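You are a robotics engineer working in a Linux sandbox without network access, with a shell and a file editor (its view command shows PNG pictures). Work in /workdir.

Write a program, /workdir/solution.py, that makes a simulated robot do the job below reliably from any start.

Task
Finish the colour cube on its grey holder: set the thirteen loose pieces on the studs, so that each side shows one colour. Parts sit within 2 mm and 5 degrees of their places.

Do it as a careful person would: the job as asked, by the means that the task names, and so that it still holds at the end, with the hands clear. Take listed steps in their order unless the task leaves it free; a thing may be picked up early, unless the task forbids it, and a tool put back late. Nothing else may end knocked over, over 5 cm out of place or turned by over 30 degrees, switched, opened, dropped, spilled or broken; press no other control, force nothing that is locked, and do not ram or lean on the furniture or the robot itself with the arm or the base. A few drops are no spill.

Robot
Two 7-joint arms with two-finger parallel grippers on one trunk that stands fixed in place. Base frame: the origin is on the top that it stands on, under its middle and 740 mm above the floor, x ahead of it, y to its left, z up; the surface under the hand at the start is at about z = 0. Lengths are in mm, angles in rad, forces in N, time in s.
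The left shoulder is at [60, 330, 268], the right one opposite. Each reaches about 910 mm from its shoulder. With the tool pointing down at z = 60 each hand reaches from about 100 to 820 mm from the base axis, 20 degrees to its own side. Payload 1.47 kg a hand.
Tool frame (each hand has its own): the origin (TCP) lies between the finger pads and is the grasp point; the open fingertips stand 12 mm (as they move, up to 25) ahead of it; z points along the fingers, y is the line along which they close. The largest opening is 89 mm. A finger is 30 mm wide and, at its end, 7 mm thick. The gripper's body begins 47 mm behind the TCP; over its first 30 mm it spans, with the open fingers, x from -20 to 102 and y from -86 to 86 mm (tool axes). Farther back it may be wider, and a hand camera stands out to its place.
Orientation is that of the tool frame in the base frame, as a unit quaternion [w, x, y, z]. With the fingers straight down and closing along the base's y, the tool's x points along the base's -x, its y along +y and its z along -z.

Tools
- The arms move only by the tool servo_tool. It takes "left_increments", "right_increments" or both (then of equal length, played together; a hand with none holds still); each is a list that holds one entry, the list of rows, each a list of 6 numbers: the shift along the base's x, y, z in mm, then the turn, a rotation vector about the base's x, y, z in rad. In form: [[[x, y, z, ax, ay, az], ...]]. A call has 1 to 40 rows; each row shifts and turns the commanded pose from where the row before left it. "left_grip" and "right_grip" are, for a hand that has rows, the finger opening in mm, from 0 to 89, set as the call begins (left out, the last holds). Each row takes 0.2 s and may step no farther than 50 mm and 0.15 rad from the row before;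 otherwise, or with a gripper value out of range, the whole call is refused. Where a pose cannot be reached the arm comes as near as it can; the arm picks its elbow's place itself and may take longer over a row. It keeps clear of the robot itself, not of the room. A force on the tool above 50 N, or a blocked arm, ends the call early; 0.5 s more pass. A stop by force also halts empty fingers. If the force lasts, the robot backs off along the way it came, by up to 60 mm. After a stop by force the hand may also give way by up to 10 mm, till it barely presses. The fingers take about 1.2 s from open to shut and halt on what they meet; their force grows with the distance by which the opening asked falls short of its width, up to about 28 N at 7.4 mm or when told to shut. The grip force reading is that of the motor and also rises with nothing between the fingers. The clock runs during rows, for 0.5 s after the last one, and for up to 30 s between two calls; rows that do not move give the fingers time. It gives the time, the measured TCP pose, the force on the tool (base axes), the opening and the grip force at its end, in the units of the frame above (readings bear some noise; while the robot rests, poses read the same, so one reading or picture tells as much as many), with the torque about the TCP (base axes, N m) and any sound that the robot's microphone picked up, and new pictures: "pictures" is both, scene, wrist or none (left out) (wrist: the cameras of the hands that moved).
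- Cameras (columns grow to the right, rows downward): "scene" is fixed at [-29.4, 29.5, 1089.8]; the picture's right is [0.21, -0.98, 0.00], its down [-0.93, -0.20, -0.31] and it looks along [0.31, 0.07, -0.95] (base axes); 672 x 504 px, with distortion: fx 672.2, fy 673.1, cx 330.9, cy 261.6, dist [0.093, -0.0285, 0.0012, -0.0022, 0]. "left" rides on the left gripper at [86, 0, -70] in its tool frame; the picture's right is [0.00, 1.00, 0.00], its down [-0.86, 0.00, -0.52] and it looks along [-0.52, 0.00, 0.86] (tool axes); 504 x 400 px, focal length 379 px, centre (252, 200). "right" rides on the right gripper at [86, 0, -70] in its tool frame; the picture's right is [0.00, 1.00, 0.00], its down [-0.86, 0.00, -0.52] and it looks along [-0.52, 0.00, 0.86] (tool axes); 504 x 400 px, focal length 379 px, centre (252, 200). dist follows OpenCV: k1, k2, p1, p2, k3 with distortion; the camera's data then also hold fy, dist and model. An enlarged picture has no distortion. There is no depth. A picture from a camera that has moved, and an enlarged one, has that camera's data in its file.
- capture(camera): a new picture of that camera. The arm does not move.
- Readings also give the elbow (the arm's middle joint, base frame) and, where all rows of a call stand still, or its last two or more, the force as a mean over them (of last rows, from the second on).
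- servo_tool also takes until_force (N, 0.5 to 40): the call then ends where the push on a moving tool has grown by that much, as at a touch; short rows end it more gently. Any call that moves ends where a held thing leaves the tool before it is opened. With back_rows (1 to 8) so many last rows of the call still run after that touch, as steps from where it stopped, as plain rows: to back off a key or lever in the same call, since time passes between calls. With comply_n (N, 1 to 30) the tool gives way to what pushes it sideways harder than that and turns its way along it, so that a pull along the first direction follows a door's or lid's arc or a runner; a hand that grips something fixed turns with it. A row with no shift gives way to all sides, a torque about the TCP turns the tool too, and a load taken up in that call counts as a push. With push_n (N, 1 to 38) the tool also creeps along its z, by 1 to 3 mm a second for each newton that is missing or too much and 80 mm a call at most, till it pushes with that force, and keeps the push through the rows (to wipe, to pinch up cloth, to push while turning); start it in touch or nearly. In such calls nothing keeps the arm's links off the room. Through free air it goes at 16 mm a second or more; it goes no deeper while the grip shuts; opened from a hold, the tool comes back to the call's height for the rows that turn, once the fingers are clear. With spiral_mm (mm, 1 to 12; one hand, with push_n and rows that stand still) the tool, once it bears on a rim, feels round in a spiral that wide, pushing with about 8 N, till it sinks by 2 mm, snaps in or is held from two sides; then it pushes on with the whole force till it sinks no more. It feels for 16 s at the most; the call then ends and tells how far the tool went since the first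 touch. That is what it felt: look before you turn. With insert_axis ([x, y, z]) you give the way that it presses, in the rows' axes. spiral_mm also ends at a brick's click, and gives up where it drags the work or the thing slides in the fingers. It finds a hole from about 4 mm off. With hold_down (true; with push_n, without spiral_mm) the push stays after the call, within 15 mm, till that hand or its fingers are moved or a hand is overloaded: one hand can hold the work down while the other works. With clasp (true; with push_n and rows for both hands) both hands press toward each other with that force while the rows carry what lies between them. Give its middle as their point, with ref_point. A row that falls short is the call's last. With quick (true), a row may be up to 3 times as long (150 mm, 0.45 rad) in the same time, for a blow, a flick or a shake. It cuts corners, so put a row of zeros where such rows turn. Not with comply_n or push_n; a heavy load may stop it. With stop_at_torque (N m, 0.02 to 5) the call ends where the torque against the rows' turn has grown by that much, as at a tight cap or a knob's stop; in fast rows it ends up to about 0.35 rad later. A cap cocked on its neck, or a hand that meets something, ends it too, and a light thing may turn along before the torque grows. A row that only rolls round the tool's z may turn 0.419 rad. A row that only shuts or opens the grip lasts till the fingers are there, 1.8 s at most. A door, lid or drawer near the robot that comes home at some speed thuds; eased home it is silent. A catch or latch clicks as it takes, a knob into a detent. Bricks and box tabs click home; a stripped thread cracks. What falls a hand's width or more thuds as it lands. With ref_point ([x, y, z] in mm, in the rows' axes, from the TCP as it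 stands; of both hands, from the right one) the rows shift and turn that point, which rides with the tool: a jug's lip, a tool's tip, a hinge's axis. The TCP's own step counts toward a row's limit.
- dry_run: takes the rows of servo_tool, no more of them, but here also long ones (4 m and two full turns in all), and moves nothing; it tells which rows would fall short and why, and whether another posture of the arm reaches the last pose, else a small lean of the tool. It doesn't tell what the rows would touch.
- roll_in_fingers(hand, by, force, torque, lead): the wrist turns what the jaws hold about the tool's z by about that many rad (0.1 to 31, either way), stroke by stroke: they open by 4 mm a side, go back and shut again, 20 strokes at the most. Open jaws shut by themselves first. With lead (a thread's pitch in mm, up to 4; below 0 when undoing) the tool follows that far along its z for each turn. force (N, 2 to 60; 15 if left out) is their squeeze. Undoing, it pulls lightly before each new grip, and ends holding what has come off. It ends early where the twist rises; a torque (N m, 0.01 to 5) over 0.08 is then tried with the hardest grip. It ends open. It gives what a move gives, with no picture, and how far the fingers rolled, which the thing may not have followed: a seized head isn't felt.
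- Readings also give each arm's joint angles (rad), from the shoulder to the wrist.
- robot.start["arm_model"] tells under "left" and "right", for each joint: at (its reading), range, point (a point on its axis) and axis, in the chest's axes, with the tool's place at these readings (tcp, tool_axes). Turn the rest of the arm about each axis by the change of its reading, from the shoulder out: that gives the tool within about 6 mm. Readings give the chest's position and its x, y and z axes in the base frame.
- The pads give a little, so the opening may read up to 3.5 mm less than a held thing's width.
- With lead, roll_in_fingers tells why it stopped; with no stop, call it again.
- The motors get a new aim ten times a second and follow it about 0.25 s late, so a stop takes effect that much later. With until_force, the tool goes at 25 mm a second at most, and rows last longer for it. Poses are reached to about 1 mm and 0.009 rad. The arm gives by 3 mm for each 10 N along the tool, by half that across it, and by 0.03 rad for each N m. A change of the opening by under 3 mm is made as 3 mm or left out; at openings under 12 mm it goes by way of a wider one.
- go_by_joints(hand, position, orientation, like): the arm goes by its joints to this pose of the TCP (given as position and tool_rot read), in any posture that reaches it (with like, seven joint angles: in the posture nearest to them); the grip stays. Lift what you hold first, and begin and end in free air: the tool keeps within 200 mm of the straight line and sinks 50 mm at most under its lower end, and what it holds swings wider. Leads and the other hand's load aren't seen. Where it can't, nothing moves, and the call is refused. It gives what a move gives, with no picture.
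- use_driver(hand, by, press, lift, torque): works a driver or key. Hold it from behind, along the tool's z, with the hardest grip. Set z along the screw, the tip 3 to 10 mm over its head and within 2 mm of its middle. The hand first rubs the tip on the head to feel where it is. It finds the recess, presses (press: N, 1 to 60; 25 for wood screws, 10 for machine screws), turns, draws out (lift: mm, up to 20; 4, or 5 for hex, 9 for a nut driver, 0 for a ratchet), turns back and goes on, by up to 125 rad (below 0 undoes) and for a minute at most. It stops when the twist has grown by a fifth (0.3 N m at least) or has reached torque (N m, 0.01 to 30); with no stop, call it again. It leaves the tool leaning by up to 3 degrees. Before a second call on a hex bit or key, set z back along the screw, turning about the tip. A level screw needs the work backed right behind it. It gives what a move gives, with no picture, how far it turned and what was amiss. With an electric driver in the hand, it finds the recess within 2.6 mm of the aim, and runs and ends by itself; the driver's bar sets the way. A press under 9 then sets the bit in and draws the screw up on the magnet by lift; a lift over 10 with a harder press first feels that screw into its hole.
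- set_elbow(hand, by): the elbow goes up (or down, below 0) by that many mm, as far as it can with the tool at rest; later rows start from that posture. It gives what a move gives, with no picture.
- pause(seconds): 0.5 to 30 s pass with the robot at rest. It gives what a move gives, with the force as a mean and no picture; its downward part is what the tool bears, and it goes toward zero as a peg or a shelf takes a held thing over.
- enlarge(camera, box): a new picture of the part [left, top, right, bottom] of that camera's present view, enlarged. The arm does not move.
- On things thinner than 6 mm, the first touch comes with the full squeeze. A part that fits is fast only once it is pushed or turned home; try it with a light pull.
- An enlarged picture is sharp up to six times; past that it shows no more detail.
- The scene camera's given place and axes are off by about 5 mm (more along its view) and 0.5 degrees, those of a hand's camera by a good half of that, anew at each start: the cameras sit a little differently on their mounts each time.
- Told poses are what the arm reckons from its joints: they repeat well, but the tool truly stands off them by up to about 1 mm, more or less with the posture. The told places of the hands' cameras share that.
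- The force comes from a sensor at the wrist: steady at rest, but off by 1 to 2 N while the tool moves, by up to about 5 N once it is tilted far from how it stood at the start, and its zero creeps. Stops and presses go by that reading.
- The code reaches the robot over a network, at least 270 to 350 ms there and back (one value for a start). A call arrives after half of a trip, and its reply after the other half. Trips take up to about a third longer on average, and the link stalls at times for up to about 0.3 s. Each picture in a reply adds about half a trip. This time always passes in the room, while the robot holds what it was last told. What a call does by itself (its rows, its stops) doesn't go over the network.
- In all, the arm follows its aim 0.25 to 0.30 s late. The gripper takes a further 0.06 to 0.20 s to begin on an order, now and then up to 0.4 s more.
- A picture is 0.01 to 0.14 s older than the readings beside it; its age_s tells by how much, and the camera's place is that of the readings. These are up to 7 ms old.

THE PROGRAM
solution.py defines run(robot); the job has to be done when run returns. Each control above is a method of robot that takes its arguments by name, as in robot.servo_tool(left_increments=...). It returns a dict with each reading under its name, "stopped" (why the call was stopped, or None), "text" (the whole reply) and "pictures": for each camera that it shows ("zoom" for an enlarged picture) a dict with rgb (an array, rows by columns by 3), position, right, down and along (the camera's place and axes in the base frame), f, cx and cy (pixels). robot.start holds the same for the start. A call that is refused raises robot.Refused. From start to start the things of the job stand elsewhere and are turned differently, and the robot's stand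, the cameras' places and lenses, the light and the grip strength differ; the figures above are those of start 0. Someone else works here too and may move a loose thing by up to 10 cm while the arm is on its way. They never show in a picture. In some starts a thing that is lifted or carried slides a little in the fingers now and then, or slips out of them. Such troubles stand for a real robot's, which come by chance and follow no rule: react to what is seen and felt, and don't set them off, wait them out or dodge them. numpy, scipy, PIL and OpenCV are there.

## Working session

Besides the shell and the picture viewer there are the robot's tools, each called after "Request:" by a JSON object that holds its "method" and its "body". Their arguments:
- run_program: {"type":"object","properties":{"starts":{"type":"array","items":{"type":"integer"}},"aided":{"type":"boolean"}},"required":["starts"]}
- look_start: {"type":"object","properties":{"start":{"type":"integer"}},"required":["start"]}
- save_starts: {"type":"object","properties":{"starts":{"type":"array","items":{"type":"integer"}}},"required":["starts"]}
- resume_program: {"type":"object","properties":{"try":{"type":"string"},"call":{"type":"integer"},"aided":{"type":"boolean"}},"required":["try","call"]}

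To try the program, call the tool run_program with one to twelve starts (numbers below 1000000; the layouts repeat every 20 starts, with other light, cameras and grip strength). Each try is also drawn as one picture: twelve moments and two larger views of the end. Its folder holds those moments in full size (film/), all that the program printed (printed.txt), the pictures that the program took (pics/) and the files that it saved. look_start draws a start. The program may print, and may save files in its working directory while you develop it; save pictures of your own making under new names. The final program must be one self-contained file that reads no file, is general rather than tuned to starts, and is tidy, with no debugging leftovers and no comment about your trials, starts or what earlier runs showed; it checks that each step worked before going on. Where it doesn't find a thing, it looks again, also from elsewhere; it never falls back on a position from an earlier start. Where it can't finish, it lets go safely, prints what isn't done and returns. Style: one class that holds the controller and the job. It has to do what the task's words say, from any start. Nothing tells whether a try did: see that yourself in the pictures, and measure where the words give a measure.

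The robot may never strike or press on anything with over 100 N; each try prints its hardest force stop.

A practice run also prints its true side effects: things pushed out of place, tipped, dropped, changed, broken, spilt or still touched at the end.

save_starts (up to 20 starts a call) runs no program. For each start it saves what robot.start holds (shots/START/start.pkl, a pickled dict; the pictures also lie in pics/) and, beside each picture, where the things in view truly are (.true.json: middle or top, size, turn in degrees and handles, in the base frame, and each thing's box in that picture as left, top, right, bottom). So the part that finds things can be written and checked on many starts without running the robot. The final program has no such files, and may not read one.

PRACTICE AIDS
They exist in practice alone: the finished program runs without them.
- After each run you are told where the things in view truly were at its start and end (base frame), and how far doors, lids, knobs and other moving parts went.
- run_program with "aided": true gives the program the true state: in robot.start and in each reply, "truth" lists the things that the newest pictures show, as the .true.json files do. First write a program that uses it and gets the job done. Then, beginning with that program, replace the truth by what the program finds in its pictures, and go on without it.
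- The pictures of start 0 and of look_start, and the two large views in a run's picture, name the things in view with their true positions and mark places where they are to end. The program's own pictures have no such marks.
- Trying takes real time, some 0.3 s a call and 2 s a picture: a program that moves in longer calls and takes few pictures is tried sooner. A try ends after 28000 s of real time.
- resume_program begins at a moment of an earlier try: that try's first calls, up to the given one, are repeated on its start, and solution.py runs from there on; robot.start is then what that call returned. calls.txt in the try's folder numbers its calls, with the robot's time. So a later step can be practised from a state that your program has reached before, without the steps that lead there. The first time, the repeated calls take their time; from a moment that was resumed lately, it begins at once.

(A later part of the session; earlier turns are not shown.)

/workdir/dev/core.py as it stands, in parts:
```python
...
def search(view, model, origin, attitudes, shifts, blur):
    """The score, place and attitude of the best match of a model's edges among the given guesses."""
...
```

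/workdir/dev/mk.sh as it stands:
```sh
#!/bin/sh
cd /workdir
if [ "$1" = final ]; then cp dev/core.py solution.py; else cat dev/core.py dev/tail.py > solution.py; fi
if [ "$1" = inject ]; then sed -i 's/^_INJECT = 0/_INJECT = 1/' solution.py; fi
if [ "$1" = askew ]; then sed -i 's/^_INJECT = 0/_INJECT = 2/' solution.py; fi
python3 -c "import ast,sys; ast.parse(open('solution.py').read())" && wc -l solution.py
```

Request:
{"method": "run_program", "body": {"starts": [362,402,403,418,419,406], "aided": true}}

```text
start 362: the program ran to its end; ended at 1403 s after 746 calls; force stops 0; side effects: none; picture: runs/030_start362/film.png
truly, at the start (base frame, mm): studded piece middle [270.0, 166.0, 17.0], turned 25.0 degrees; studded piece middle [260.0, -233.0, 17.0], turned -124.0 degrees; studded piece middle [303.0, -115.0, 17.0], turned 92.0 degrees; studded piece middle [201.0, 267.0, 17.0], turned 14.0 degrees; plain piece middle [269.0, -160.0, 12.0], turned 6.0 degrees; edge piece middle [424.0, 19.0, 12.0], turned -84.0 degrees; edge piece middle [345.0, 189.0, 12.0], turned 27.0 degrees; edge piece middle [129.0, -90.0, 12.0], turned -94.0 degrees; edge piece middle [419.0, 209.0, 12.0], turned -166.0 degrees; corner piece middle [404.0, 109.0, 12.0], turned -10.0 degrees; corner piece middle [246.0, 382.0, 12.0], turned -35.0 degrees; corner piece middle [128.0, 135.0, 12.0], turned -88.0 degrees; cube leaflet middle [583.0, 40.0, 133.0], turned -90.0 degrees; tennis ball middle [444.0, 365.0, 33.0], turned 98.0 degrees
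truly, at the end (base frame, mm): studded piece middle [314.0, 15.0, 59.0], turned -90.0 degrees; studded piece middle [264.0, 15.0, 59.0], turned -90.0 degrees; studded piece middle [264.0, 65.0, 59.0], turned -90.0 degrees; plain piece middle [289.0, 40.0, 80.0], turned -178.0 degrees; edge piece middle [314.0, 40.0, 80.0], turned -90.0 degrees; edge piece middle [264.0, 40.0, 80.0], turned -89.0 degrees; edge piece middle [289.0, 65.0, 80.0], turned -89.0 degrees; edge piece middle [289.0, 15.0, 80.0], turned -91.0 degrees; corner piece middle [314.0, 65.0, 80.0], turned -89.0 degrees; corner piece middle [314.0, 15.0, 80.0], turned -91.0 degrees; corner piece middle [264.0, 15.0, 80.0], turned -88.0 degrees; corner piece middle [264.0, 65.0, 80.0], turned -93.0 degrees; tennis ball middle [444.0, 365.0, 33.0], turned 98.0 degrees; fan motor middle [369.0, -540.0, 11.0], turned -90.0 degrees; fan shell middle [247.0, -560.0, 11.0], turned -87.0 degrees
The cube is finished.
[236 459] pick (None, 'left', 1, (0.7, 0.7)) [320.2  93.3  84. ] False [ 0.  0. 32.] -0.3
[344 682] inspect 0 of 1
[352 704] nudge [313.7  73.   58.2] True stud [ 0.3 -8.   0.8] yaw -90.0 tilt 0
[368 730] ASKEW (1, -1, 1) 0 [ 0.  -4.2  0. ]
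[415 808] ASKEW (-1, 1, 1) 2 [0.  3.8 0. ]
[541 1026] ASKEW (1, 1, 2) 0 [3.7 3.7 0. ]
[574 1084] ASKEW (1, -1, 2) 3 [3.5 0.  0. ]
[580 1090] check (1, -1, 2) False stud [ -1.1  -1.  -21.4] yaw -91.0 tilt 0
[597 1119] pick ((1, -1, 2), 'left', 2, (0, 1.08)) [402.5   7.   34. ] True [-4.  0. 22.] 0
[611 1148] pick ((1, -1, 2), 'left', 4, (0, 1.08)) [333.8 223.   34.7] True [-4.  0. 22.] 0
[632 1186] ASKEW (1, -1, 2) 0 [ 3.9 -3.9  0. ]
[640 1196] check (1, -1, 2) False stud [ -1.1  -1.  -21.4] yaw -91.0 tilt 0
[662 1243] pick ((1, -1, 2), 'right', 4, (0, 1.08)) [ 321.1 -173.1   34.6] True [-4.  0. 22.] 0
[746 1403] END open [] pics 299 real 1576

start 402: the program ran to its end; ended at 1113 s after 619 calls; force stops 0; side effects: none; picture: runs/030_start402/film.png
truly, at the start (base frame, mm): studded piece middle [270.0, 166.0, 17.0], turned 25.0 degrees; studded piece middle [259.0, -233.0, 17.0], turned -124.0 degrees; studded piece middle [303.0, -115.0, 17.0], turned 92.0 degrees; studded piece middle [201.0, 267.0, 17.0], turned 14.0 degrees; plain piece middle [269.0, -160.0, 12.0], turned 6.0 degrees; edge piece middle [424.0, 19.0, 12.0], turned -84.0 degrees; edge piece middle [345.0, 189.0, 12.0], turned 26.0 degrees; edge piece middle [129.0, -90.0, 12.0], turned -94.0 degrees; edge piece middle [419.0, 209.0, 12.0], turned -166.0 degrees; corner piece middle [404.0, 109.0, 12.0], turned -10.0 degrees; corner piece middle [246.0, 382.0, 12.0], turned -35.0 degrees; corner piece middle [128.0, 135.0, 12.0], turned -88.0 degrees; corner piece middle [54.0, 135.0, 12.0], turned 64.0 degrees; cube leaflet middle [583.0, 40.0, 133.0], turned -90.0 degrees; tennis ball middle [444.0, 365.0, 33.0], turned 98.0 degrees
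truly, at the end (base frame, mm): studded piece middle [314.0, 65.0, 59.0], turned -90.0 degrees; studded piece middle [314.0, 15.0, 59.0], turned -90.0 degrees; studded piece middle [264.0, 15.0, 59.0], turned -90.0 degrees; studded piece middle [264.0, 65.0, 59.0], turned -90.0 degrees; plain piece middle [289.0, 40.0, 80.0], turned 180.0 degrees; edge piece middle [314.0, 40.0, 80.0], turned -90.0 degrees; edge piece middle [264.0, 40.0, 80.0], turned -90.0 degrees; edge piece middle [289.0, 65.0, 80.0], turned -90.0 degrees; edge piece middle [289.0, 15.0, 80.0], turned -90.0 degrees; corner piece middle [314.0, 65.0, 80.0], turned -90.0 degrees; corner piece middle [314.0, 15.0, 80.0], turned -90.0 degrees; corner piece middle [264.0, 15.0, 80.0], turned -90.0 degrees; corner piece middle [264.0, 65.0, 80.0], turned -91.0 degrees; tennis ball middle [444.0, 365.0, 33.0], turned 98.0 degrees; fan motor middle [369.0, -540.0, 11.0], turned -90.0 degrees; fan shell middle [247.0, -560.0, 11.0], turned -87.0 degrees
The cube is finished.
[124 224] ASKEW (1, 1, 1) 1 [0.  3.7 0. ]
[130 232] check (1, 1, 1) False stud [ 25.9  64.4 -43.5] yaw -1.0 tilt 90
[159 282] pick ((1, 1, 1), 'left', 4, (0, 1.08)) [338.9 129.9  34.5] True [-4.  0. 22.] 0
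[183 324] ASKEW (1, 1, 1) 0 [3.7 0.  0. ]
[204 360] ASKEW (1, -1, 1) 3 [4.9 0.  0. ]
[210 368] check (1, -1, 1) False stud [ 0.  50.4  3.4] yaw -90.0 tilt 0
[250 445] pick ((1, -1, 1), 'right', 4, (-0.35, 0.87)) [407.  -21.8  31.9] True [-4.  0. 22.] 0
[445 796] ASKEW (1, 1, 2) 0 [0. 4. 0.]
[503 898] ASKEW (-1, -1, 2) 2 [-4.5 -4.5  0. ]
[509 906] check (-1, -1, 2) False stud [  0.   -0.4 -21.6] yaw -90.0 tilt 0
[533 949] ASKEW (-1, -1, 2) 1 [-4.6  0.   0. ]
[539 959] check (-1, -1, 2) False stud [  0.   -0.4 -21.6] yaw -90.0 tilt 0
[553 989] pick ((-1, -1, 2), 'right', 4, (0, 1.08)) [203.  -74.5  34.6] True [-4.  0. 22.] 0
[619 1113] END open [] pics 196 real 1135

start 403: the program ran to its end; ended at 1274 s after 681 calls; force stops 0; side effects: none; picture: runs/030_start403/film.png
truly, at the start (base frame, mm): studded piece middle [191.0, 96.0, 17.0], turned 31.0 degrees; studded piece middle [238.0, -135.0, 17.0], turned 40.0 degrees; studded piece middle [188.0, -252.0, 17.0], turned -40.0 degrees; studded piece middle [307.0, 243.0, 17.0], turned 140.0 degrees; plain piece middle [384.0, -109.0, 12.0], turned -79.0 degrees; edge piece middle [457.0, -7.0, 12.0], turned 103.0 degrees; edge piece middle [244.0, -59.0, 12.0], turned 50.0 degrees; edge piece middle [386.0, -178.0, 12.0], turned -126.0 degrees; edge piece middle [256.0, 95.0, 12.0], turned -24.0 degrees; corner piece middle [352.0, -296.0, 12.0], turned -107.0 degrees; corner piece middle [413.0, 143.0, 12.0], turned 48.0 degrees; corner piece middle [435.0, -203.0, 12.0], turned -58.0 degrees; corner piece middle [411.0, -26.0, 12.0], turned 21.0 degrees; tennis ball middle [489.0, 322.0, 33.0], turned 77.0 degrees; cube leaflet middle [617.0, -69.0, 133.0], turned -94.0 degrees
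truly, at the end (base frame, mm): studded piece middle [364.0, 15.0, 59.0], turned -90.0 degrees; studded piece middle [364.0, -35.0, 59.0], turned -91.0 degrees; studded piece middle [314.0, -35.0, 59.0], turned -90.0 degrees; studded piece middle [314.0, 15.0, 59.0], turned -90.0 degrees; plain piece middle [339.0, -10.0, 80.0], turned 90.0 degrees; edge piece middle [364.0, -10.0, 80.0], turned -90.0 degrees; edge piece middle [314.0, -10.0, 80.0], turned -89.0 degrees; edge piece middle [339.0, 15.0, 80.0], turned -90.0 degrees; edge piece middle [339.0, -35.0, 80.0], turned -89.0 degrees; corner piece middle [364.0, 15.0, 80.0], turned -90.0 degrees; corner piece middle [365.0, -35.0, 80.0], turned -91.0 degrees; corner piece middle [314.0, -35.0, 80.0], turned -89.0 degrees; corner piece middle [314.0, 15.0, 80.0], turned -90.0 degrees; tennis ball middle [489.0, 322.0, 33.0], turned 77.0 degrees; fan motor middle [419.0, -590.0, 11.0], turned -90.0 degrees
The cube is finished.
[196 372] inspect 0 of 1
[204 390] nudge [363.5 -42.4  58.3] True stud [0.5 7.4 0.7] yaw -90.0 tilt 0
[270 515] ASKEW (-1, 1, 1) 2 [-3.5  3.5  0. ]
[276 522] check (-1, 1, 1) False stud [  0.5 -48.8   3.5] yaw -90.0 tilt 0
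[428 794] ASKEW (1, 1, 2) 0 [4.2 0.  0. ]
[434 802] check (1, 1, 2) False stud [ -0.2  -0.5 -21.5] yaw -90.0 tilt 0
[451 833] pick ((1, 1, 2), 'right', 4, (0, 1.08)) [443.2  44.6  34.4] True [-4.  0. 22.] 0
[542 1005] ASKEW (-1, -1, 2) 1 [ 0.  -4.7  0. ]
[548 1016] check (-1, -1, 2) False stud [ -0.3  -0.4 -21.5] yaw -90.0 tilt 0
[562 1042] pick ((-1, -1, 2), 'right', 4, (0, 1.08)) [ 328.9 -309.6   34.2] True [-4.  0. 22.] 0
[617 1154] ASKEW (-1, 1, 2) 2 [-3.5  3.5  0. ]
[623 1163] check (-1, 1, 2) False stud [ -0.2  -0.4 -21.5] yaw -90.0 tilt 0
[639 1185] pick ((-1, 1, 2), 'right', 4, (0, 1.08)) [413.5 237.7  34.3] True [-4.  0. 22.] 0
[681 1274] END open [] pics 206 real 1352

start 418: the program ran to its end; ended at 1674 s after 855 calls; force stops 0; side effects: none; picture: runs/030_start418/film.png
truly, at the start (base frame, mm): studded piece middle [475.0, -53.0, 17.0], turned -55.0 degrees; studded piece middle [498.0, -279.0, 17.0], turned 179.0 degrees; studded piece middle [368.0, -217.0, 17.0], turned -121.0 degrees; studded piece middle [188.0, 177.0, 17.0], turned -155.0 degrees; plain piece middle [243.0, 21.0, 12.0], turned 98.0 degrees; edge piece middle [367.0, 96.0, 12.0], turned 52.0 degrees; edge piece middle [174.0, -263.0, 12.0], turned -51.0 degrees; edge piece middle [243.0, -116.0, 12.0], turned 180.0 degrees; edge piece middle [170.0, -6.0, 12.0], turned 81.0 degrees; corner piece middle [433.0, -168.0, 12.0], turned -22.0 degrees; corner piece middle [248.0, 120.0, 12.0], turned 137.0 degrees; corner piece middle [446.0, -117.0, 12.0], turned -60.0 degrees; corner piece middle [361.0, 269.0, 12.0], turned 31.0 degrees; tennis ball middle [565.0, 249.0, 33.0], turned 123.0 degrees; cube leaflet middle [633.0, -60.0, 133.0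], turned -90.0 degrees
truly, at the end (base frame, mm): studded piece middle [364.0, -35.0, 59.0], turned -90.0 degrees; studded piece middle [364.0, -85.0, 59.0], turned -90.0 degrees; studded piece middle [314.0, -85.0, 59.0], turned -90.0 degrees; studded piece middle [314.0, -35.0, 59.0], turned -90.0 degrees; plain piece middle [339.0, -60.0, 80.0], turned -90.0 degrees; edge piece middle [364.0, -60.0, 80.0], turned -90.0 degrees; edge piece middle [314.0, -60.0, 80.0], turned -90.0 degrees; edge piece middle [339.0, -35.0, 80.0], turned -90.0 degrees; edge piece middle [339.0, -85.0, 80.0], turned -90.0 degrees; corner piece middle [364.0, -35.0, 80.0], turned -90.0 degrees; corner piece middle [364.0, -85.0, 80.0], turned -90.0 degrees; corner piece middle [314.0, -85.0, 80.0], turned -90.0 degrees; corner piece middle [314.0, -35.0, 80.0], turned -90.0 degrees; tennis ball middle [565.0, 249.0, 33.0], turned 123.0 degrees
The cube is finished.
[378 818] inspect 0 of 1
[388 838] nudge [368.5 -35.   55.7] True stud [-4.5 -0.   3.3] yaw -90.0 tilt 0
[415 890] ASKEW (1, -1, 1) 0 [3.8 0.  0. ]
[421 897] check (1, -1, 1) False stud [-0.5 49.8  3.5] yaw -90.0 tilt 0
[453 966] pick ((1, -1, 1), 'right', 4, (0, 1.08)) [505.2 -59.6  34.5] True [-4.  0. 22.] 0
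[521 1090] ASKEW (-1, 1, 1) 1 [-4.5  0.   0. ]
[682 1365] ASKEW (1, 1, 2) 1 [0.  4.8 0. ]
[688 1372] check (1, 1, 2) False stud [ -0.2  -0.2 -21.4] yaw -90.0 tilt 0
[709 1409] ASKEW (1, 1, 2) 3 [3.8 0.  0. ]
[732 1450] ASKEW (1, -1, 2) 0 [4.1 0.  0. ]
[738 1457] check (1, -1, 2) False stud [  0.5  -0.6 -21.5] yaw -90.0 tilt 0
[753 1486] pick ((1, -1, 2), 'right', 1, (0, 1.08)) [456.4 -69.6  34.2] True [-4.  0. 22.] 0
[765 1509] pick ((1, -1, 2), 'right', 4, (0, 1.08)) [ 355.4 -240.3   34.8] True [-4.  0. 22.] 0
[855 1674] END open [] pics 330 real 1792

start 419: the program ran to its end; ended at 1054 s after 568 calls; force stops 0; side effects: none; picture: runs/030_start419/film.png
truly, at the start (base frame, mm): studded piece middle [328.0, -321.0, 17.0], turned -76.0 degrees; studded piece middle [371.0, -69.0, 17.0], turned 7.0 degrees; studded piece middle [212.0, -17.0, 17.0], turned 167.0 degrees; plain piece middle [146.0, -95.0, 12.0], turned 41.0 degrees; edge piece middle [302.0, 204.0, 12.0], turned -102.0 degrees; edge piece middle [101.0, -175.0, 12.0], turned 31.0 degrees; edge piece middle [382.0, -335.0, 12.0], turned 120.0 degrees; corner piece middle [329.0, -178.0, 12.0], turned -22.0 degrees; corner piece middle [329.0, 161.0, 12.0], turned -84.0 degrees; corner piece middle [456.0, -226.0, 12.0], turned 141.0 degrees; corner piece middle [198.0, 123.0, 12.0], turned -166.0 degrees; tennis ball middle [443.0, 331.0, 33.0], turned 75.0 degrees; cube leaflet middle [583.0, 40.0, 133.0], turned -90.0 degrees
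truly, at the end (base frame, mm): studded piece middle [314.0, 65.0, 59.0], turned -90.0 degrees; studded piece middle [314.0, 15.0, 59.0], turned -91.0 degrees; studded piece middle [264.0, 15.0, 59.0], turned -90.0 degrees; studded piece middle [264.0, 65.0, 59.0], turned -90.0 degrees; plain piece middle [289.0, 40.0, 80.0], turned -180.0 degrees; edge piece middle [314.0, 40.0, 80.0], turned -90.0 degrees; edge piece middle [264.0, 40.0, 80.0], turned -90.0 degrees; edge piece middle [289.0, 65.0, 80.0], turned -90.0 degrees; edge piece middle [289.0, 15.0, 80.0], turned -90.0 degrees; corner piece middle [314.0, 65.0, 80.0], turned -90.0 degrees; corner piece middle [314.0, 15.0, 80.0], turned -91.0 degrees; corner piece middle [264.0, 15.0, 80.0], turned -90.0 degrees; corner piece middle [264.0, 65.0, 80.0], turned -90.0 degrees; tennis ball middle [443.0, 331.0, 33.0], turned 75.0 degrees; fan motor middle [369.0, -540.0, 11.0], turned -90.0 degrees; fan shell middle [247.0, -560.0, 11.0], turned -87.0 degrees
The cube is finished.
[100 187] STOP ['move', 'travel', 'place'] [263.8, 229.5, 85.8] stopped in row 9 (right hand): the held thing left the tool; the comma
[122 236] pick ((1, 1, 1), 'right', 4, (0, 1.08)) [208.  301.1  34.5] True [-4.  0. 22.] 0
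[145 281] ASKEW (1, 1, 1) 0 [3.4 0.  0. ]
[187 358] ASKEW (-1, -1, 1) 2 [-4.2 -4.2  0. ]
[193 366] check (-1, -1, 1) False stud [49.8 -0.1  3.4] yaw -90.0 tilt 0
[218 417] pick ((-1, -1, 1), 'right', 4, (-0.35, 0.87)) [ 349.9 -127.3   31.8] True [-4.  0. 22.] 0
[234 457] STOP ['move', 'travel', 'place'] [261.8, -53.2, 84.6] stopped in row 18 (left hand): the held thing left the tool; the comma
[270 524] pick ((-1, 1, 1), 'right', 1, None) [211.4 -17.   42.1] False [ 0.  0. 30.] 0
[440 818] STOP ['move', 'travel', 'set_down'] [238.7, 123.4, 122.4] stopped in row 10 (right hand): the held thing left the tool; the comm
[440 818] set_down [238.7 123.4 122.4] False
[527 976] ASKEW (-1, -1, 2) 1 [-3.5  0.   0. ]
[568 1054] END open [] pics 155 real 1108

start 406: the program ran to its end; ended at 1476 s after 802 calls; force stops 0; side effects: none; picture: runs/030_start406/film.png
truly, at the start (base frame, mm): studded piece middle [483.0, 397.0, 17.0], turned -161.0 degrees; studded piece middle [392.0, -275.0, 17.0], turned 106.0 degrees; studded piece middle [488.0, -84.0, 17.0], turned 50.0 degrees; studded piece middle [446.0, 222.0, 17.0], turned 179.0 degrees; plain piece middle [391.0, -124.0, 12.0], turned 161.0 degrees; edge piece middle [393.0, 221.0, 12.0], turned 25.0 degrees; edge piece middle [343.0, -53.0, 12.0], turned -90.0 degrees; edge piece middle [312.0, 226.0, 12.0], turned -84.0 degrees; edge piece middle [403.0, 284.0, 12.0], turned -50.0 degrees; corner piece middle [391.0, -13.0, 12.0], turned 49.0 degrees; corner piece middle [489.0, 322.0, 12.0], turned -50.0 degrees; corner piece middle [255.0, -145.0, 12.0], turned 109.0 degrees; corner piece middle [325.0, -104.0, 12.0], turned -132.0 degrees; tennis ball middle [575.0, 383.0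, 33.0], turned 102.0 degrees; cube leaflet middle [633.0, 90.0, 133.0], turned -90.0 degrees
truly, at the end (base frame, mm): studded piece middle [364.0, 115.0, 59.0], turned -90.0 degrees; studded piece middle [364.0, 65.0, 59.0], turned -90.0 degrees; studded piece middle [314.0, 65.0, 59.0], turned -90.0 degrees; studded piece middle [314.0, 115.0, 59.0], turned -90.0 degrees; plain piece middle [339.0, 90.0, 80.0], turned -91.0 degrees; edge piece middle [364.0, 90.0, 80.0], turned -90.0 degrees; edge piece middle [314.0, 90.0, 80.0], turned -90.0 degrees; edge piece middle [339.0, 115.0, 80.0], turned -90.0 degrees; edge piece middle [339.0, 65.0, 80.0], turned -90.0 degrees; corner piece middle [365.0, 115.0, 80.0], turned -90.0 degrees; corner piece middle [364.0, 65.0, 80.0], turned -89.0 degrees; corner piece middle [314.0, 66.0, 80.0], turned -90.0 degrees; corner piece middle [314.0, 115.0, 80.0], turned -90.0 degrees; fan motor middle [419.0, -490.0, 11.0], turned -90.0 degrees; tennis ball middle [575.0, 383.0, 33.0], turned 102.0 degrees; fan shell middle [297.0, -510.0, 11.0], turned -87.0 degrees
The cube is finished.
[510 912] ASKEW (1, 1, 2) 0 [3.3 0.  0. ]
[516 920] check (1, 1, 2) False stud [  0.2  -0.  -21.5] yaw -90.0 tilt 0
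[549 989] pick ((1, 1, 2), 'left', 4, (0, 1.08)) [359.9 267.5  34.6] True [-4.  0. 22.] 0
[574 1038] ASKEW (1, 1, 2) 1 [4.9 0.  0. ]
[580 1046] check (1, 1, 2) False stud [  0.2  -0.  -21.5] yaw -90.0 tilt 0
[598 1082] pick ((1, 1, 2), 'left', 3, (0, 0)) [506.8 173.3  34.3] False [-4.  0. 22.] 0
[610 1110] inspect 0 of 1
[615 1123] pick (None, 'left', 0, (-0.35, 0.87)) [497.9 170.5  34.9] True [-4.  0. 22.] 0
[634 1160] pick ((1, 1, 2), 'left', 4, (-0.35, 0.87)) [367.7 271.4  31.6] True [-4.  0. 22.] 0
[658 1209] ASKEW (1, 1, 2) 3 [4.6 0.  0. ]
[664 1220] check (1, 1, 2) False stud [  0.2  -0.  -21.5] yaw -90.0 tilt 0
[679 1256] pick ((1, 1, 2), 'right', 4, (0, 1.08)) [431.9 188.2  34.5] True [-4.  0. 22.] 0
[765 1412] inspect 12 of 12
[802 1476] END open [] pics 239 real 1461
```

```bash
cd /workdir; for d in runs/030_*; do echo "$d warn=$(grep -cE 'passed its limit|leant|blocked|EXC' $d/trace.txt)"; done; grep -hE 'passed its limit|leant|blocked|EXC' runs/030_*/trace.txt | cut -c1-250 | head; awk 'length>120' dev/core.py | wc -l; python3 -m pyflakes dev/core.py 2>&1 | head; python3 - <<'E'
import ast,re
src=open('dev/core.py').read(); t=ast.parse(src)
names=[n.name for n in ast.walk(t) if isinstance(n,ast.FunctionDef)]
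for n in t.body:
    if isinstance(n,ast.Assign):
        names+=[x.id for tg in n.targets for x in ast.walk(tg) if isinstance(x,ast.Name)]
print([n for n in names if len(re.findall(r'\b'+n+r'\b',src))<2])
print([l for l in src.split('\n') if re.search(r'start \d|trial|debug|truth|open\(',l)])
E
head -5 runs/030_start362/calls.txt | cut -c1-200
```

```text
runs/030_start362 warn=0
runs/030_start402 warn=0
runs/030_start403 warn=0
runs/030_start406 warn=0
runs/030_start418 warn=0
runs/030_start419 warn=0
0
python3.13: No module named pyflakes
['__init__']
[]
1 7.6 s servo_tool
2 7.9 s capture
3 10.8 s go_by_joints
4 14.5 s go_by_joints
5 17.2 s go_by_joints
```

View /workdir/runs/030_start362/film.png

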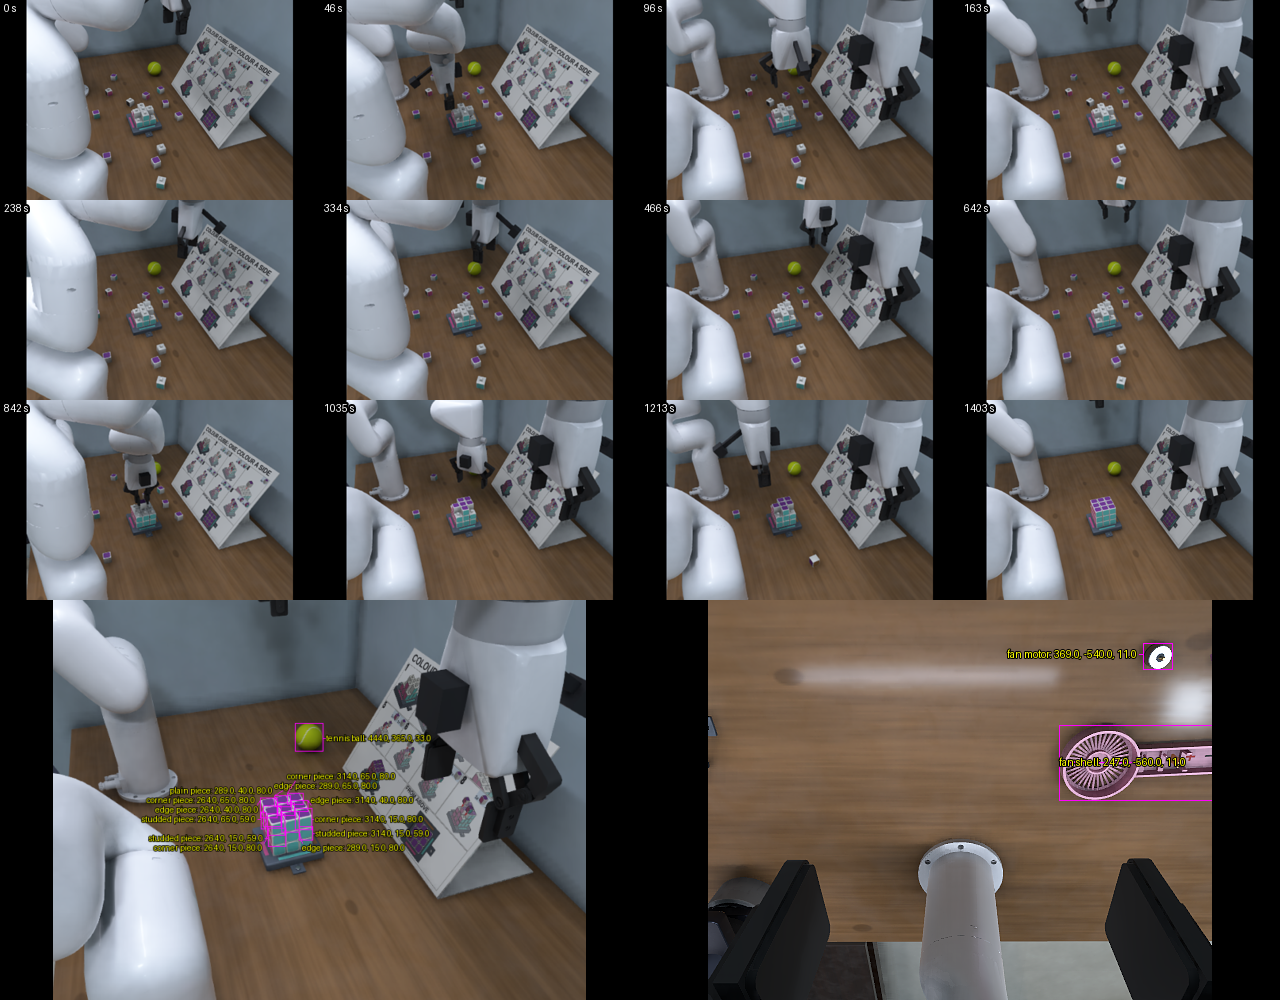

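```bash
cd /workdir; cp dev/core.py dev/core_v11.py; sh dev/mk.sh final; cmp solution.py dev/core.py && tail -5 solution.py
```

```text
1426 solution.py
        print(f"Not done: the cells (x, y, layer) {self.wanted()}." if self.wanted() else "The cube is finished.")


def run(robot):
    CubeBuilder(robot).run()
```

Request:
{"method": "run_program", "body": {"starts": [1000,1001,1002,1003,1004,1005,1006,1007,1008,1009], "aided": false}}

```text
start 1000: the program ran to its end; ended at 734 s after 420 calls; force stops 0; side effects: none; picture: runs/031_start1000/film.png
truly, at the start (base frame, mm): studded piece middle [311.0, -48.0, 17.0], turned -98.0 degrees; studded piece middle [191.0, 179.0, 17.0], turned -126.0 degrees; studded piece middle [395.0, -46.0, 17.0], turned -90.0 degrees; studded piece middle [199.0, 258.0, 17.0], turned -97.0 degrees; plain piece middle [158.0, -17.0, 12.0], turned 147.0 degrees; edge piece middle [314.0, 409.0, 12.0], turned 108.0 degrees; edge piece middle [367.0, 215.0, 12.0], turned -174.0 degrees; edge piece middle [445.0, 94.0, 12.0], turned 74.0 degrees; edge piece middle [278.0, 484.0, 12.0], turned 1.0 degrees; corner piece middle [333.0, -193.0, 12.0], turned -87.0 degrees; corner piece middle [206.0, 37.0, 12.0], turned 26.0 degrees; corner piece middle [523.0, -196.0, 12.0], turned -1.0 degrees; corner piece middle [463.0, -14.0, 12.0], turned 169.0 degrees; cube leaflet middle [633.0, 90.0, 133.0], turned -90.0 degrees; tennis ball middle [513.0, 383.0, 33.0], turned 62.0 degrees
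truly, at the end (base frame, mm): studded piece middle [364.0, 115.0, 59.0], turned -90.0 degrees; studded piece middle [364.0, 65.0, 59.0], turned -90.0 degrees; studded piece middle [314.0, 65.0, 59.0], turned -90.0 degrees; studded piece middle [314.0, 115.0, 59.0], turned -90.0 degrees; plain piece middle [339.0, 90.0, 80.0], turned -90.0 degrees; edge piece middle [364.0, 90.0, 80.0], turned -90.0 degrees; edge piece middle [314.0, 90.0, 80.0], turned -90.0 degrees; edge piece middle [339.0, 115.0, 80.0], turned -90.0 degrees; edge piece middle [339.0, 65.0, 80.0], turned -90.0 degrees; corner piece middle [364.0, 115.0, 80.0], turned -90.0 degrees; corner piece middle [364.0, 66.0, 80.0], turned -90.0 degrees; corner piece middle [314.0, 65.0, 80.0], turned -90.0 degrees; corner piece middle [313.0, 115.0, 80.0], turned -89.0 degrees; tennis ball middle [513.0, 383.0, 33.0], turned 62.0 degrees; fan motor middle [419.0, -490.0, 11.0], turned -90.0 degrees; fan shell middle [297.0, -510.0, 11.0], turned -87.0 degrees
The cube is finished.

start 1001: the program ran to its end; ended at 822 s after 461 calls; force stops 0; side effects: none; picture: runs/031_start1001/film.png
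truly, at the start (base frame, mm): studded piece middle [340.0, 265.0, 17.0], turned 178.0 degrees; studded piece middle [330.0, -11.0, 17.0], turned 61.0 degrees; studded piece middle [175.0, -422.0, 17.0], turned 75.0 degrees; studded piece middle [249.0, 88.0, 17.0], turned -123.0 degrees; plain piece middle [202.0, -199.0, 12.0], turned 145.0 degrees; edge piece middle [252.0, -36.0, 12.0], turned 75.0 degrees; edge piece middle [428.0, 18.0, 12.0], turned -134.0 degrees; edge piece middle [346.0, -466.0, 12.0], turned -174.0 degrees; edge piece middle [476.0, -132.0, 12.0], turned 59.0 degrees; corner piece middle [349.0, -259.0, 12.0], turned -40.0 degrees; corner piece middle [306.0, 136.0, 12.0], turned 169.0 degrees; corner piece middle [282.0, -180.0, 12.0], turned 5.0 degrees; corner piece middle [191.0, -291.0, 12.0], turned -159.0 degrees; tennis ball middle [532.0, 159.0, 33.0], turned 108.0 degrees; cube leaflet middle [633.0, -110.0, 133.0], turned -90.0 degrees
truly, at the end (base frame, mm): studded piece middle [364.0, -85.0, 59.0], turned -90.0 degrees; studded piece middle [364.0, -135.0, 59.0], turned -90.0 degrees; studded piece middle [314.0, -135.0, 59.0], turned -90.0 degrees; studded piece middle [314.0, -85.0, 59.0], turned -90.0 degrees; plain piece middle [339.0, -110.0, 80.0], turned 179.0 degrees; edge piece middle [364.0, -110.0, 80.0], turned -90.0 degrees; edge piece middle [314.0, -110.0, 80.0], turned -90.0 degrees; edge piece middle [339.0, -85.0, 80.0], turned -90.0 degrees; edge piece middle [339.0, -135.0, 80.0], turned -90.0 degrees; corner piece middle [364.0, -84.0, 80.0], turned -90.0 degrees; corner piece middle [364.0, -135.0, 80.0], turned -90.0 degrees; corner piece middle [314.0, -135.0, 80.0], turned -90.0 degrees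; corner piece middle [314.0, -85.0, 80.0], turned -90.0 degrees; tennis ball middle [532.0, 159.0, 33.0], turned 108.0 degrees; cube leaflet middle [633.0, -110.0, 133.0], turned -90.0 degrees
The cube is finished.

start 1002: the program ran to its end; ended at 758 s after 422 calls; force stops 0; side effects: none; picture: runs/031_start1002/film.png
truly, at the start (base frame, mm): studded piece middle [270.0, 166.0, 17.0], turned 25.0 degrees; studded piece middle [260.0, -233.0, 17.0], turned -124.0 degrees; studded piece middle [303.0, -115.0, 17.0], turned 92.0 degrees; studded piece middle [201.0, 267.0, 17.0], turned 14.0 degrees; plain piece middle [269.0, -160.0, 12.0], turned 6.0 degrees; edge piece middle [424.0, 19.0, 12.0], turned -84.0 degrees; edge piece middle [345.0, 189.0, 12.0], turned 27.0 degrees; edge piece middle [129.0, -90.0, 12.0], turned -94.0 degrees; edge piece middle [419.0, 209.0, 12.0], turned -166.0 degrees; corner piece middle [404.0, 109.0, 12.0], turned -10.0 degrees; corner piece middle [246.0, 382.0, 12.0], turned -35.0 degrees; corner piece middle [128.0, 135.0, 12.0], turned -88.0 degrees; corner piece middle [54.0, 135.0, 12.0], turned 64.0 degrees; cube leaflet middle [583.0, 40.0, 133.0], turned -90.0 degrees; tennis ball middle [444.0, 365.0, 33.0], turned 98.0 degrees
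truly, at the end (base frame, mm): studded piece middle [314.0, 65.0, 59.0], turned -90.0 degrees; studded piece middle [314.0, 15.0, 59.0], turned -90.0 degrees; studded piece middle [264.0, 15.0, 59.0], turned -90.0 degrees; studded piece middle [264.0, 65.0, 59.0], turned -90.0 degrees; plain piece middle [289.0, 40.0, 80.0], turned -180.0 degrees; edge piece middle [314.0, 40.0, 80.0], turned -89.0 degrees; edge piece middle [264.0, 40.0, 80.0], turned -90.0 degrees; edge piece middle [289.0, 65.0, 80.0], turned -90.0 degrees; edge piece middle [289.0, 15.0, 80.0], turned -90.0 degrees; corner piece middle [314.0, 65.0, 80.0], turned -91.0 degrees; corner piece middle [314.0, 15.0, 80.0], turned -89.0 degrees; corner piece middle [264.0, 15.0, 80.0], turned -90.0 degrees; corner piece middle [264.0, 65.0, 80.0], turned -88.0 degrees; tennis ball middle [444.0, 365.0, 33.0], turned 98.0 degrees; fan motor middle [369.0, -540.0, 11.0], turned -90.0 degrees; fan shell middle [247.0, -560.0, 11.0], turned -87.0 degrees
The cube is finished.

start 1003: the program ran to its end; ended at 897 s after 477 calls; force stops 0; side effects: none; picture: runs/031_start1003/film.png
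truly, at the start (base frame, mm): studded piece middle [191.0, 96.0, 17.0], turned 31.0 degrees; studded piece middle [238.0, -135.0, 17.0], turned 40.0 degrees; studded piece middle [307.0, 243.0, 17.0], turned 140.0 degrees; plain piece middle [384.0, -109.0, 12.0], turned -79.0 degrees; edge piece middle [457.0, -7.0, 12.0], turned 103.0 degrees; edge piece middle [244.0, -59.0, 12.0], turned 50.0 degrees; edge piece middle [386.0, -178.0, 12.0], turned -126.0 degrees; edge piece middle [256.0, 95.0, 12.0], turned -24.0 degrees; corner piece middle [352.0, -296.0, 12.0], turned -107.0 degrees; corner piece middle [413.0, 143.0, 12.0], turned 48.0 degrees; corner piece middle [435.0, -203.0, 12.0], turned -58.0 degrees; corner piece middle [411.0, -26.0, 12.0], turned 21.0 degrees; tennis ball middle [489.0, 322.0, 33.0], turned 77.0 degrees; cube leaflet middle [617.0, -69.0, 133.0], turned -94.0 degrees
truly, at the end (base frame, mm): studded piece middle [364.0, 15.0, 59.0], turned -90.0 degrees; studded piece middle [364.0, -35.0, 59.0], turned -90.0 degrees; studded piece middle [314.0, -35.0, 59.0], turned -89.0 degrees; studded piece middle [314.0, 15.0, 59.0], turned -91.0 degrees; plain piece middle [339.0, -10.0, 80.0], turned 90.0 degrees; edge piece middle [364.0, -10.0, 80.0], turned -90.0 degrees; edge piece middle [314.0, -10.0, 80.0], turned -90.0 degrees; edge piece middle [339.0, 15.0, 80.0], turned -90.0 degrees; edge piece middle [339.0, -35.0, 80.0], turned -90.0 degrees; corner piece middle [364.0, 15.0, 80.0], turned -89.0 degrees; corner piece middle [365.0, -35.0, 80.0], turned -90.0 degrees; corner piece middle [314.0, -35.0, 80.0], turned -91.0 degrees; corner piece middle [314.0, 15.0, 80.0], turned -92.0 degrees; tennis ball middle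 [489.0, 322.0, 33.0], turned 77.0 degrees; fan motor middle [419.0, -590.0, 11.0], turned -90.0 degrees
The cube is finished.

start 1004: the program ran to its end; ended at 732 s after 425 calls; force stops 0; side effects: none; picture: runs/031_start1004/film.png
truly, at the start (base frame, mm): studded piece middle [219.0, -68.0, 17.0], turned 119.0 degrees; studded piece middle [202.0, 2.0, 17.0], turned -25.0 degrees; studded piece middle [269.0, -411.0, 17.0], turned -87.0 degrees; studded piece middle [342.0, -162.0, 17.0], turned -32.0 degrees; plain piece middle [432.0, 32.0, 12.0], turned 123.0 degrees; edge piece middle [384.0, 115.0, 12.0], turned 79.0 degrees; edge piece middle [412.0, -336.0, 12.0], turned 75.0 degrees; edge piece middle [336.0, -209.0, 12.0], turned -78.0 degrees; edge piece middle [411.0, -154.0, 12.0], turned 168.0 degrees; corner piece middle [338.0, 60.0, 12.0], turned -120.0 degrees; corner piece middle [454.0, 282.0, 12.0], turned -115.0 degrees; corner piece middle [296.0, 151.0, 12.0], turned -109.0 degrees; corner piece middle [286.0, -232.0, 12.0], turned 20.0 degrees; cube leaflet middle [588.0, -99.0, 133.0], turned -89.0 degrees; tennis ball middle [558.0, 258.0, 33.0], turned 70.0 degrees
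truly, at the end (base frame, mm): studded piece middle [364.0, -35.0, 59.0], turned -90.0 degrees; studded piece middle [364.0, -85.0, 59.0], turned -90.0 degrees; studded piece middle [314.0, -85.0, 59.0], turned -91.0 degrees; studded piece middle [314.0, -35.0, 59.0], turned -90.0 degrees; plain piece middle [339.0, -60.0, 80.0], turned -91.0 degrees; edge piece middle [364.0, -60.0, 80.0], turned -90.0 degrees; edge piece middle [314.0, -60.0, 80.0], turned -90.0 degrees; edge piece middle [339.0, -35.0, 80.0], turned -90.0 degrees; edge piece middle [339.0, -85.0, 80.0], turned -90.0 degrees; corner piece middle [364.0, -34.0, 80.0], turned -90.0 degrees; corner piece middle [364.0, -85.0, 80.0], turned -89.0 degrees; corner piece middle [314.0, -85.0, 80.0], turned -91.0 degrees; corner piece middle [314.0, -35.0, 80.0], turned -91.0 degrees; tennis ball middle [558.0, 258.0, 33.0], turned 70.0 degrees; cube leaflet middle [588.0, -99.0, 133.0], turned -89.0 degrees
The cube is finished.

start 1005: the program ran to its end; ended at 773 s after 436 calls; force stops 0; side effects: none; picture: runs/031_start1005/film.png
truly, at the start (base frame, mm): studded piece middle [269.0, 93.0, 17.0], turned -165.0 degrees; studded piece middle [474.0, 23.0, 17.0], turned -134.0 degrees; studded piece middle [149.0, 47.0, 17.0], turned -172.0 degrees; studded piece middle [335.0, 219.0, 17.0], turned -132.0 degrees; plain piece middle [223.0, -132.0, 12.0], turned -134.0 degrees; edge piece middle [436.0, -49.0, 12.0], turned -127.0 degrees; edge piece middle [311.0, -143.0, 12.0], turned -12.0 degrees; edge piece middle [463.0, -104.0, 12.0], turned 144.0 degrees; edge piece middle [474.0, 167.0, 12.0], turned -62.0 degrees; corner piece middle [381.0, -322.0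, 12.0], turned 55.0 degrees; corner piece middle [409.0, -107.0, 12.0], turned 3.0 degrees; corner piece middle [342.0, 143.0, 12.0], turned 174.0 degrees; corner piece middle [318.0, 297.0, 12.0], turned 21.0 degrees; tennis ball middle [486.0, 310.0, 33.0], turned 68.0 degrees; cube leaflet middle [634.0, 7.0, 133.0], turned -90.0 degrees
truly, at the end (base frame, mm): studded piece middle [364.0, 15.0, 59.0], turned -90.0 degrees; studded piece middle [364.0, -35.0, 59.0], turned -90.0 degrees; studded piece middle [314.0, -35.0, 59.0], turned -91.0 degrees; studded piece middle [314.0, 15.0, 59.0], turned -90.0 degrees; plain piece middle [339.0, -10.0, 80.0], turned -1.0 degrees; edge piece middle [364.0, -10.0, 80.0], turned -90.0 degrees; edge piece middle [314.0, -10.0, 80.0], turned -89.0 degrees; edge piece middle [339.0, 15.0, 80.0], turned -90.0 degrees; edge piece middle [339.0, -35.0, 80.0], turned -90.0 degrees; corner piece middle [364.0, 15.0, 80.0], turned -90.0 degrees; corner piece middle [364.0, -35.0, 80.0], turned -90.0 degrees; corner piece middle [314.0, -35.0, 80.0], turned -91.0 degrees; corner piece middle [314.0, 15.0, 80.0], turned -92.0 degrees; tennis ball middle [486.0, 310.0, 33.0], turned 68.0 degrees; fan motor middle [419.0, -590.0, 11.0], turned -90.0 degrees
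The cube is finished.

start 1006: the program ran to its end; ended at 671 s after 396 calls; force stops 0; side effects: none; picture: runs/031_start1006/film.png
truly, at the start (base frame, mm): studded piece middle [483.0, 397.0, 17.0], turned -161.0 degrees; studded piece middle [392.0, -275.0, 17.0], turned 106.0 degrees; studded piece middle [488.0, -84.0, 17.0], turned 50.0 degrees; studded piece middle [446.0, 222.0, 17.0], turned 179.0 degrees; plain piece middle [391.0, -124.0, 12.0], turned 161.0 degrees; edge piece middle [393.0, 221.0, 12.0], turned 25.0 degrees; edge piece middle [343.0, -53.0, 12.0], turned -90.0 degrees; edge piece middle [312.0, 226.0, 12.0], turned -84.0 degrees; edge piece middle [403.0, 284.0, 12.0], turned -50.0 degrees; corner piece middle [391.0, -13.0, 12.0], turned 49.0 degrees; corner piece middle [489.0, 322.0, 12.0], turned -50.0 degrees; corner piece middle [255.0, -145.0, 12.0], turned 109.0 degrees; corner piece middle [325.0, -104.0, 12.0], turned -132.0 degrees; cube leaflet middle [633.0, 90.0, 133.0], turned -90.0 degrees; tennis ball middle [575.0, 383.0, 33.0], turned 102.0 degrees
truly, at the end (base frame, mm): studded piece middle [364.0, 115.0, 59.0], turned -90.0 degrees; studded piece middle [364.0, 65.0, 59.0], turned -90.0 degrees; studded piece middle [314.0, 65.0, 59.0], turned -90.0 degrees; studded piece middle [314.0, 115.0, 59.0], turned -91.0 degrees; plain piece middle [339.0, 90.0, 80.0], turned -90.0 degrees; edge piece middle [364.0, 90.0, 80.0], turned -90.0 degrees; edge piece middle [314.0, 90.0, 80.0], turned -91.0 degrees; edge piece middle [339.0, 115.0, 80.0], turned -90.0 degrees; edge piece middle [339.0, 65.0, 80.0], turned -90.0 degrees; corner piece middle [364.0, 115.0, 80.0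], turned -89.0 degrees; corner piece middle [364.0, 65.0, 80.0], turned -90.0 degrees; corner piece middle [314.0, 65.0, 80.0], turned -90.0 degrees; corner piece middle [314.0, 116.0, 80.0], turned -91.0 degrees; fan motor middle [419.0, -490.0, 11.0], turned -90.0 degrees; tennis ball middle [575.0, 383.0, 33.0], turned 102.0 degrees; fan shell middle [297.0, -510.0, 11.0], turned -87.0 degrees
The cube is finished.

start 1007: the program ran to its end; ended at 827 s after 461 calls; force stops 0; side effects: none; picture: runs/031_start1007/film.png
truly, at the start (base frame, mm): studded piece middle [103.0, 25.0, 17.0], turned 127.0 degrees; studded piece middle [349.0, -147.0, 17.0], turned -35.0 degrees; studded piece middle [418.0, -252.0, 17.0], turned -12.0 degrees; studded piece middle [376.0, -80.0, 17.0], turned -86.0 degrees; plain piece middle [310.0, -70.0, 12.0], turned 34.0 degrees; edge piece middle [367.0, 172.0, 12.0], turned -113.0 degrees; edge piece middle [434.0, -105.0, 12.0], turned 116.0 degrees; edge piece middle [233.0, -182.0, 12.0], turned 25.0 degrees; edge piece middle [238.0, 158.0, 12.0], turned 130.0 degrees; corner piece middle [317.0, 222.0, 12.0], turned -24.0 degrees; corner piece middle [437.0, 67.0, 12.0], turned -66.0 degrees; corner piece middle [245.0, -312.0, 12.0], turned -58.0 degrees; corner piece middle [226.0, -85.0, 12.0], turned -54.0 degrees; cube leaflet middle [580.0, 47.0, 133.0], turned -89.0 degrees; tennis ball middle [504.0, 375.0, 33.0], turned 55.0 degrees
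truly, at the end (base frame, mm): studded piece middle [314.0, 65.0, 59.0], turned -90.0 degrees; studded piece middle [314.0, 15.0, 59.0], turned -90.0 degrees; studded piece middle [264.0, 15.0, 59.0], turned -90.0 degrees; studded piece middle [264.0, 65.0, 59.0], turned -90.0 degrees; plain piece middle [289.0, 40.0, 80.0], turned -180.0 degrees; edge piece middle [314.0, 40.0, 80.0], turned -90.0 degrees; edge piece middle [264.0, 40.0, 80.0], turned -90.0 degrees; edge piece middle [289.0, 65.0, 80.0], turned -90.0 degrees; edge piece middle [289.0, 15.0, 80.0], turned -90.0 degrees; corner piece middle [314.0, 65.0, 80.0], turned -90.0 degrees; corner piece middle [314.0, 15.0, 80.0], turned -90.0 degrees; corner piece middle [264.0, 15.0, 80.0], turned -91.0 degrees; corner piece middle [263.0, 66.0, 80.0], turned -90.0 degrees; fan motor middle [369.0, -540.0, 11.0], turned -90.0 degrees; fan shell middle [247.0, -560.0, 11.0], turned -87.0 degrees
The cube is finished.

start 1008: the program ran to its end; ended at 803 s after 448 calls; force stops 0; side effects: none; picture: runs/031_start1008/film.png
truly, at the start (base frame, mm): studded piece middle [342.0, 345.0, 17.0], turned 134.0 degrees; studded piece middle [316.0, 126.0, 17.0], turned 89.0 degrees; studded piece middle [444.0, -26.0, 17.0], turned -149.0 degrees; studded piece middle [449.0, 25.0, 17.0], turned -124.0 degrees; plain piece middle [506.0, -27.0, 12.0], turned 8.0 degrees; edge piece middle [404.0, 147.0, 12.0], turned -6.0 degrees; edge piece middle [234.0, -163.0, 12.0], turned 126.0 degrees; edge piece middle [145.0, 18.0, 12.0], turned -54.0 degrees; edge piece middle [331.0, 242.0, 12.0], turned 94.0 degrees; corner piece middle [432.0, 79.0, 12.0], turned 166.0 degrees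; corner piece middle [137.0, 116.0, 12.0], turned -11.0 degrees; corner piece middle [162.0, -269.0, 12.0], turned 139.0 degrees; corner piece middle [441.0, 266.0, 12.0], turned -14.0 degrees; cube leaflet middle [633.0, -10.0, 133.0], turned -90.0 degrees; tennis ball middle [492.0, 340.0, 33.0], turned 79.0 degrees
truly, at the end (base frame, mm): studded piece middle [364.0, 15.0, 59.0], turned -91.0 degrees; studded piece middle [364.0, -35.0, 59.0], turned -90.0 degrees; studded piece middle [314.0, -35.0, 59.0], turned -90.0 degrees; studded piece middle [314.0, 15.0, 59.0], turned -89.0 degrees; plain piece middle [339.0, -10.0, 80.0], turned -180.0 degrees; edge piece middle [364.0, -10.0, 80.0], turned -91.0 degrees; edge piece middle [314.0, -10.0, 80.0], turned -90.0 degrees; edge piece middle [339.0, 15.0, 80.0], turned -90.0 degrees; edge piece middle [339.0, -35.0, 80.0], turned -90.0 degrees; corner piece middle [364.0, 15.0, 80.0], turned -91.0 degrees; corner piece middle [364.0, -35.0, 80.0], turned -89.0 degrees; corner piece middle [313.0, -35.0, 80.0], turned -90.0 degrees; corner piece middle [314.0, 15.0, 80.0], turned -89.0 degrees; tennis ball middle [492.0, 340.0, 33.0], turned 79.0 degrees; fan motor middle [419.0, -590.0, 11.0], turned -90.0 degrees
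The cube is finished.

start 1009: the program ran to its end; ended at 769 s after 432 calls; force stops 0; side effects: none; picture: runs/031_start1009/film.png
truly, at the start (base frame, mm): studded piece middle [359.0, 45.0, 17.0], turned 36.0 degrees; studded piece middle [194.0, -336.0, 17.0], turned -57.0 degrees; studded piece middle [417.0, -154.0, 17.0], turned 158.0 degrees; studded piece middle [86.0, -163.0, 17.0], turned -118.0 degrees; plain piece middle [364.0, -298.0, 12.0], turned 111.0 degrees; edge piece middle [268.0, 130.0, 12.0], turned 119.0 degrees; edge piece middle [431.0, 23.0, 12.0], turned 62.0 degrees; edge piece middle [302.0, -292.0, 12.0], turned 149.0 degrees; edge piece middle [149.0, -88.0, 12.0], turned -12.0 degrees; corner piece middle [388.0, -98.0, 12.0], turned -140.0 degrees; corner piece middle [78.0, -68.0, 12.0], turned -56.0 degrees; corner piece middle [188.0, -242.0, 12.0], turned 47.0 degrees; corner piece middle [329.0, -208.0, 12.0], turned -124.0 degrees; cube leaflet middle [583.0, -155.0, 133.0], turned -91.0 degrees; tennis ball middle [514.0, 151.0, 33.0], turned 118.0 degrees
truly, at the end (base frame, mm): studded piece middle [314.0, -85.0, 59.0], turned -90.0 degrees; studded piece middle [314.0, -135.0, 59.0], turned -91.0 degrees; studded piece middle [264.0, -135.0, 59.0], turned -90.0 degrees; studded piece middle [264.0, -85.0, 59.0], turned -90.0 degrees; plain piece middle [289.0, -110.0, 80.0], turned -89.0 degrees; edge piece middle [314.0, -110.0, 80.0], turned -90.0 degrees; edge piece middle [264.0, -110.0, 80.0], turned -90.0 degrees; edge piece middle [289.0, -85.0, 80.0], turned -90.0 degrees; edge piece middle [289.0, -135.0, 80.0], turned -90.0 degrees; corner piece middle [314.0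, -85.0, 80.0], turned -90.0 degrees; corner piece middle [314.0, -135.0, 80.0], turned -91.0 degrees; corner piece middle [264.0, -135.0, 80.0], turned -90.0 degrees; corner piece middle [265.0, -85.0, 80.0], turned -90.0 degrees; cube leaflet middle [583.0, -155.0, 133.0], turned -91.0 degrees; tennis ball middle [514.0, 151.0, 33.0], turned 118.0 degrees
The cube is finished.
```

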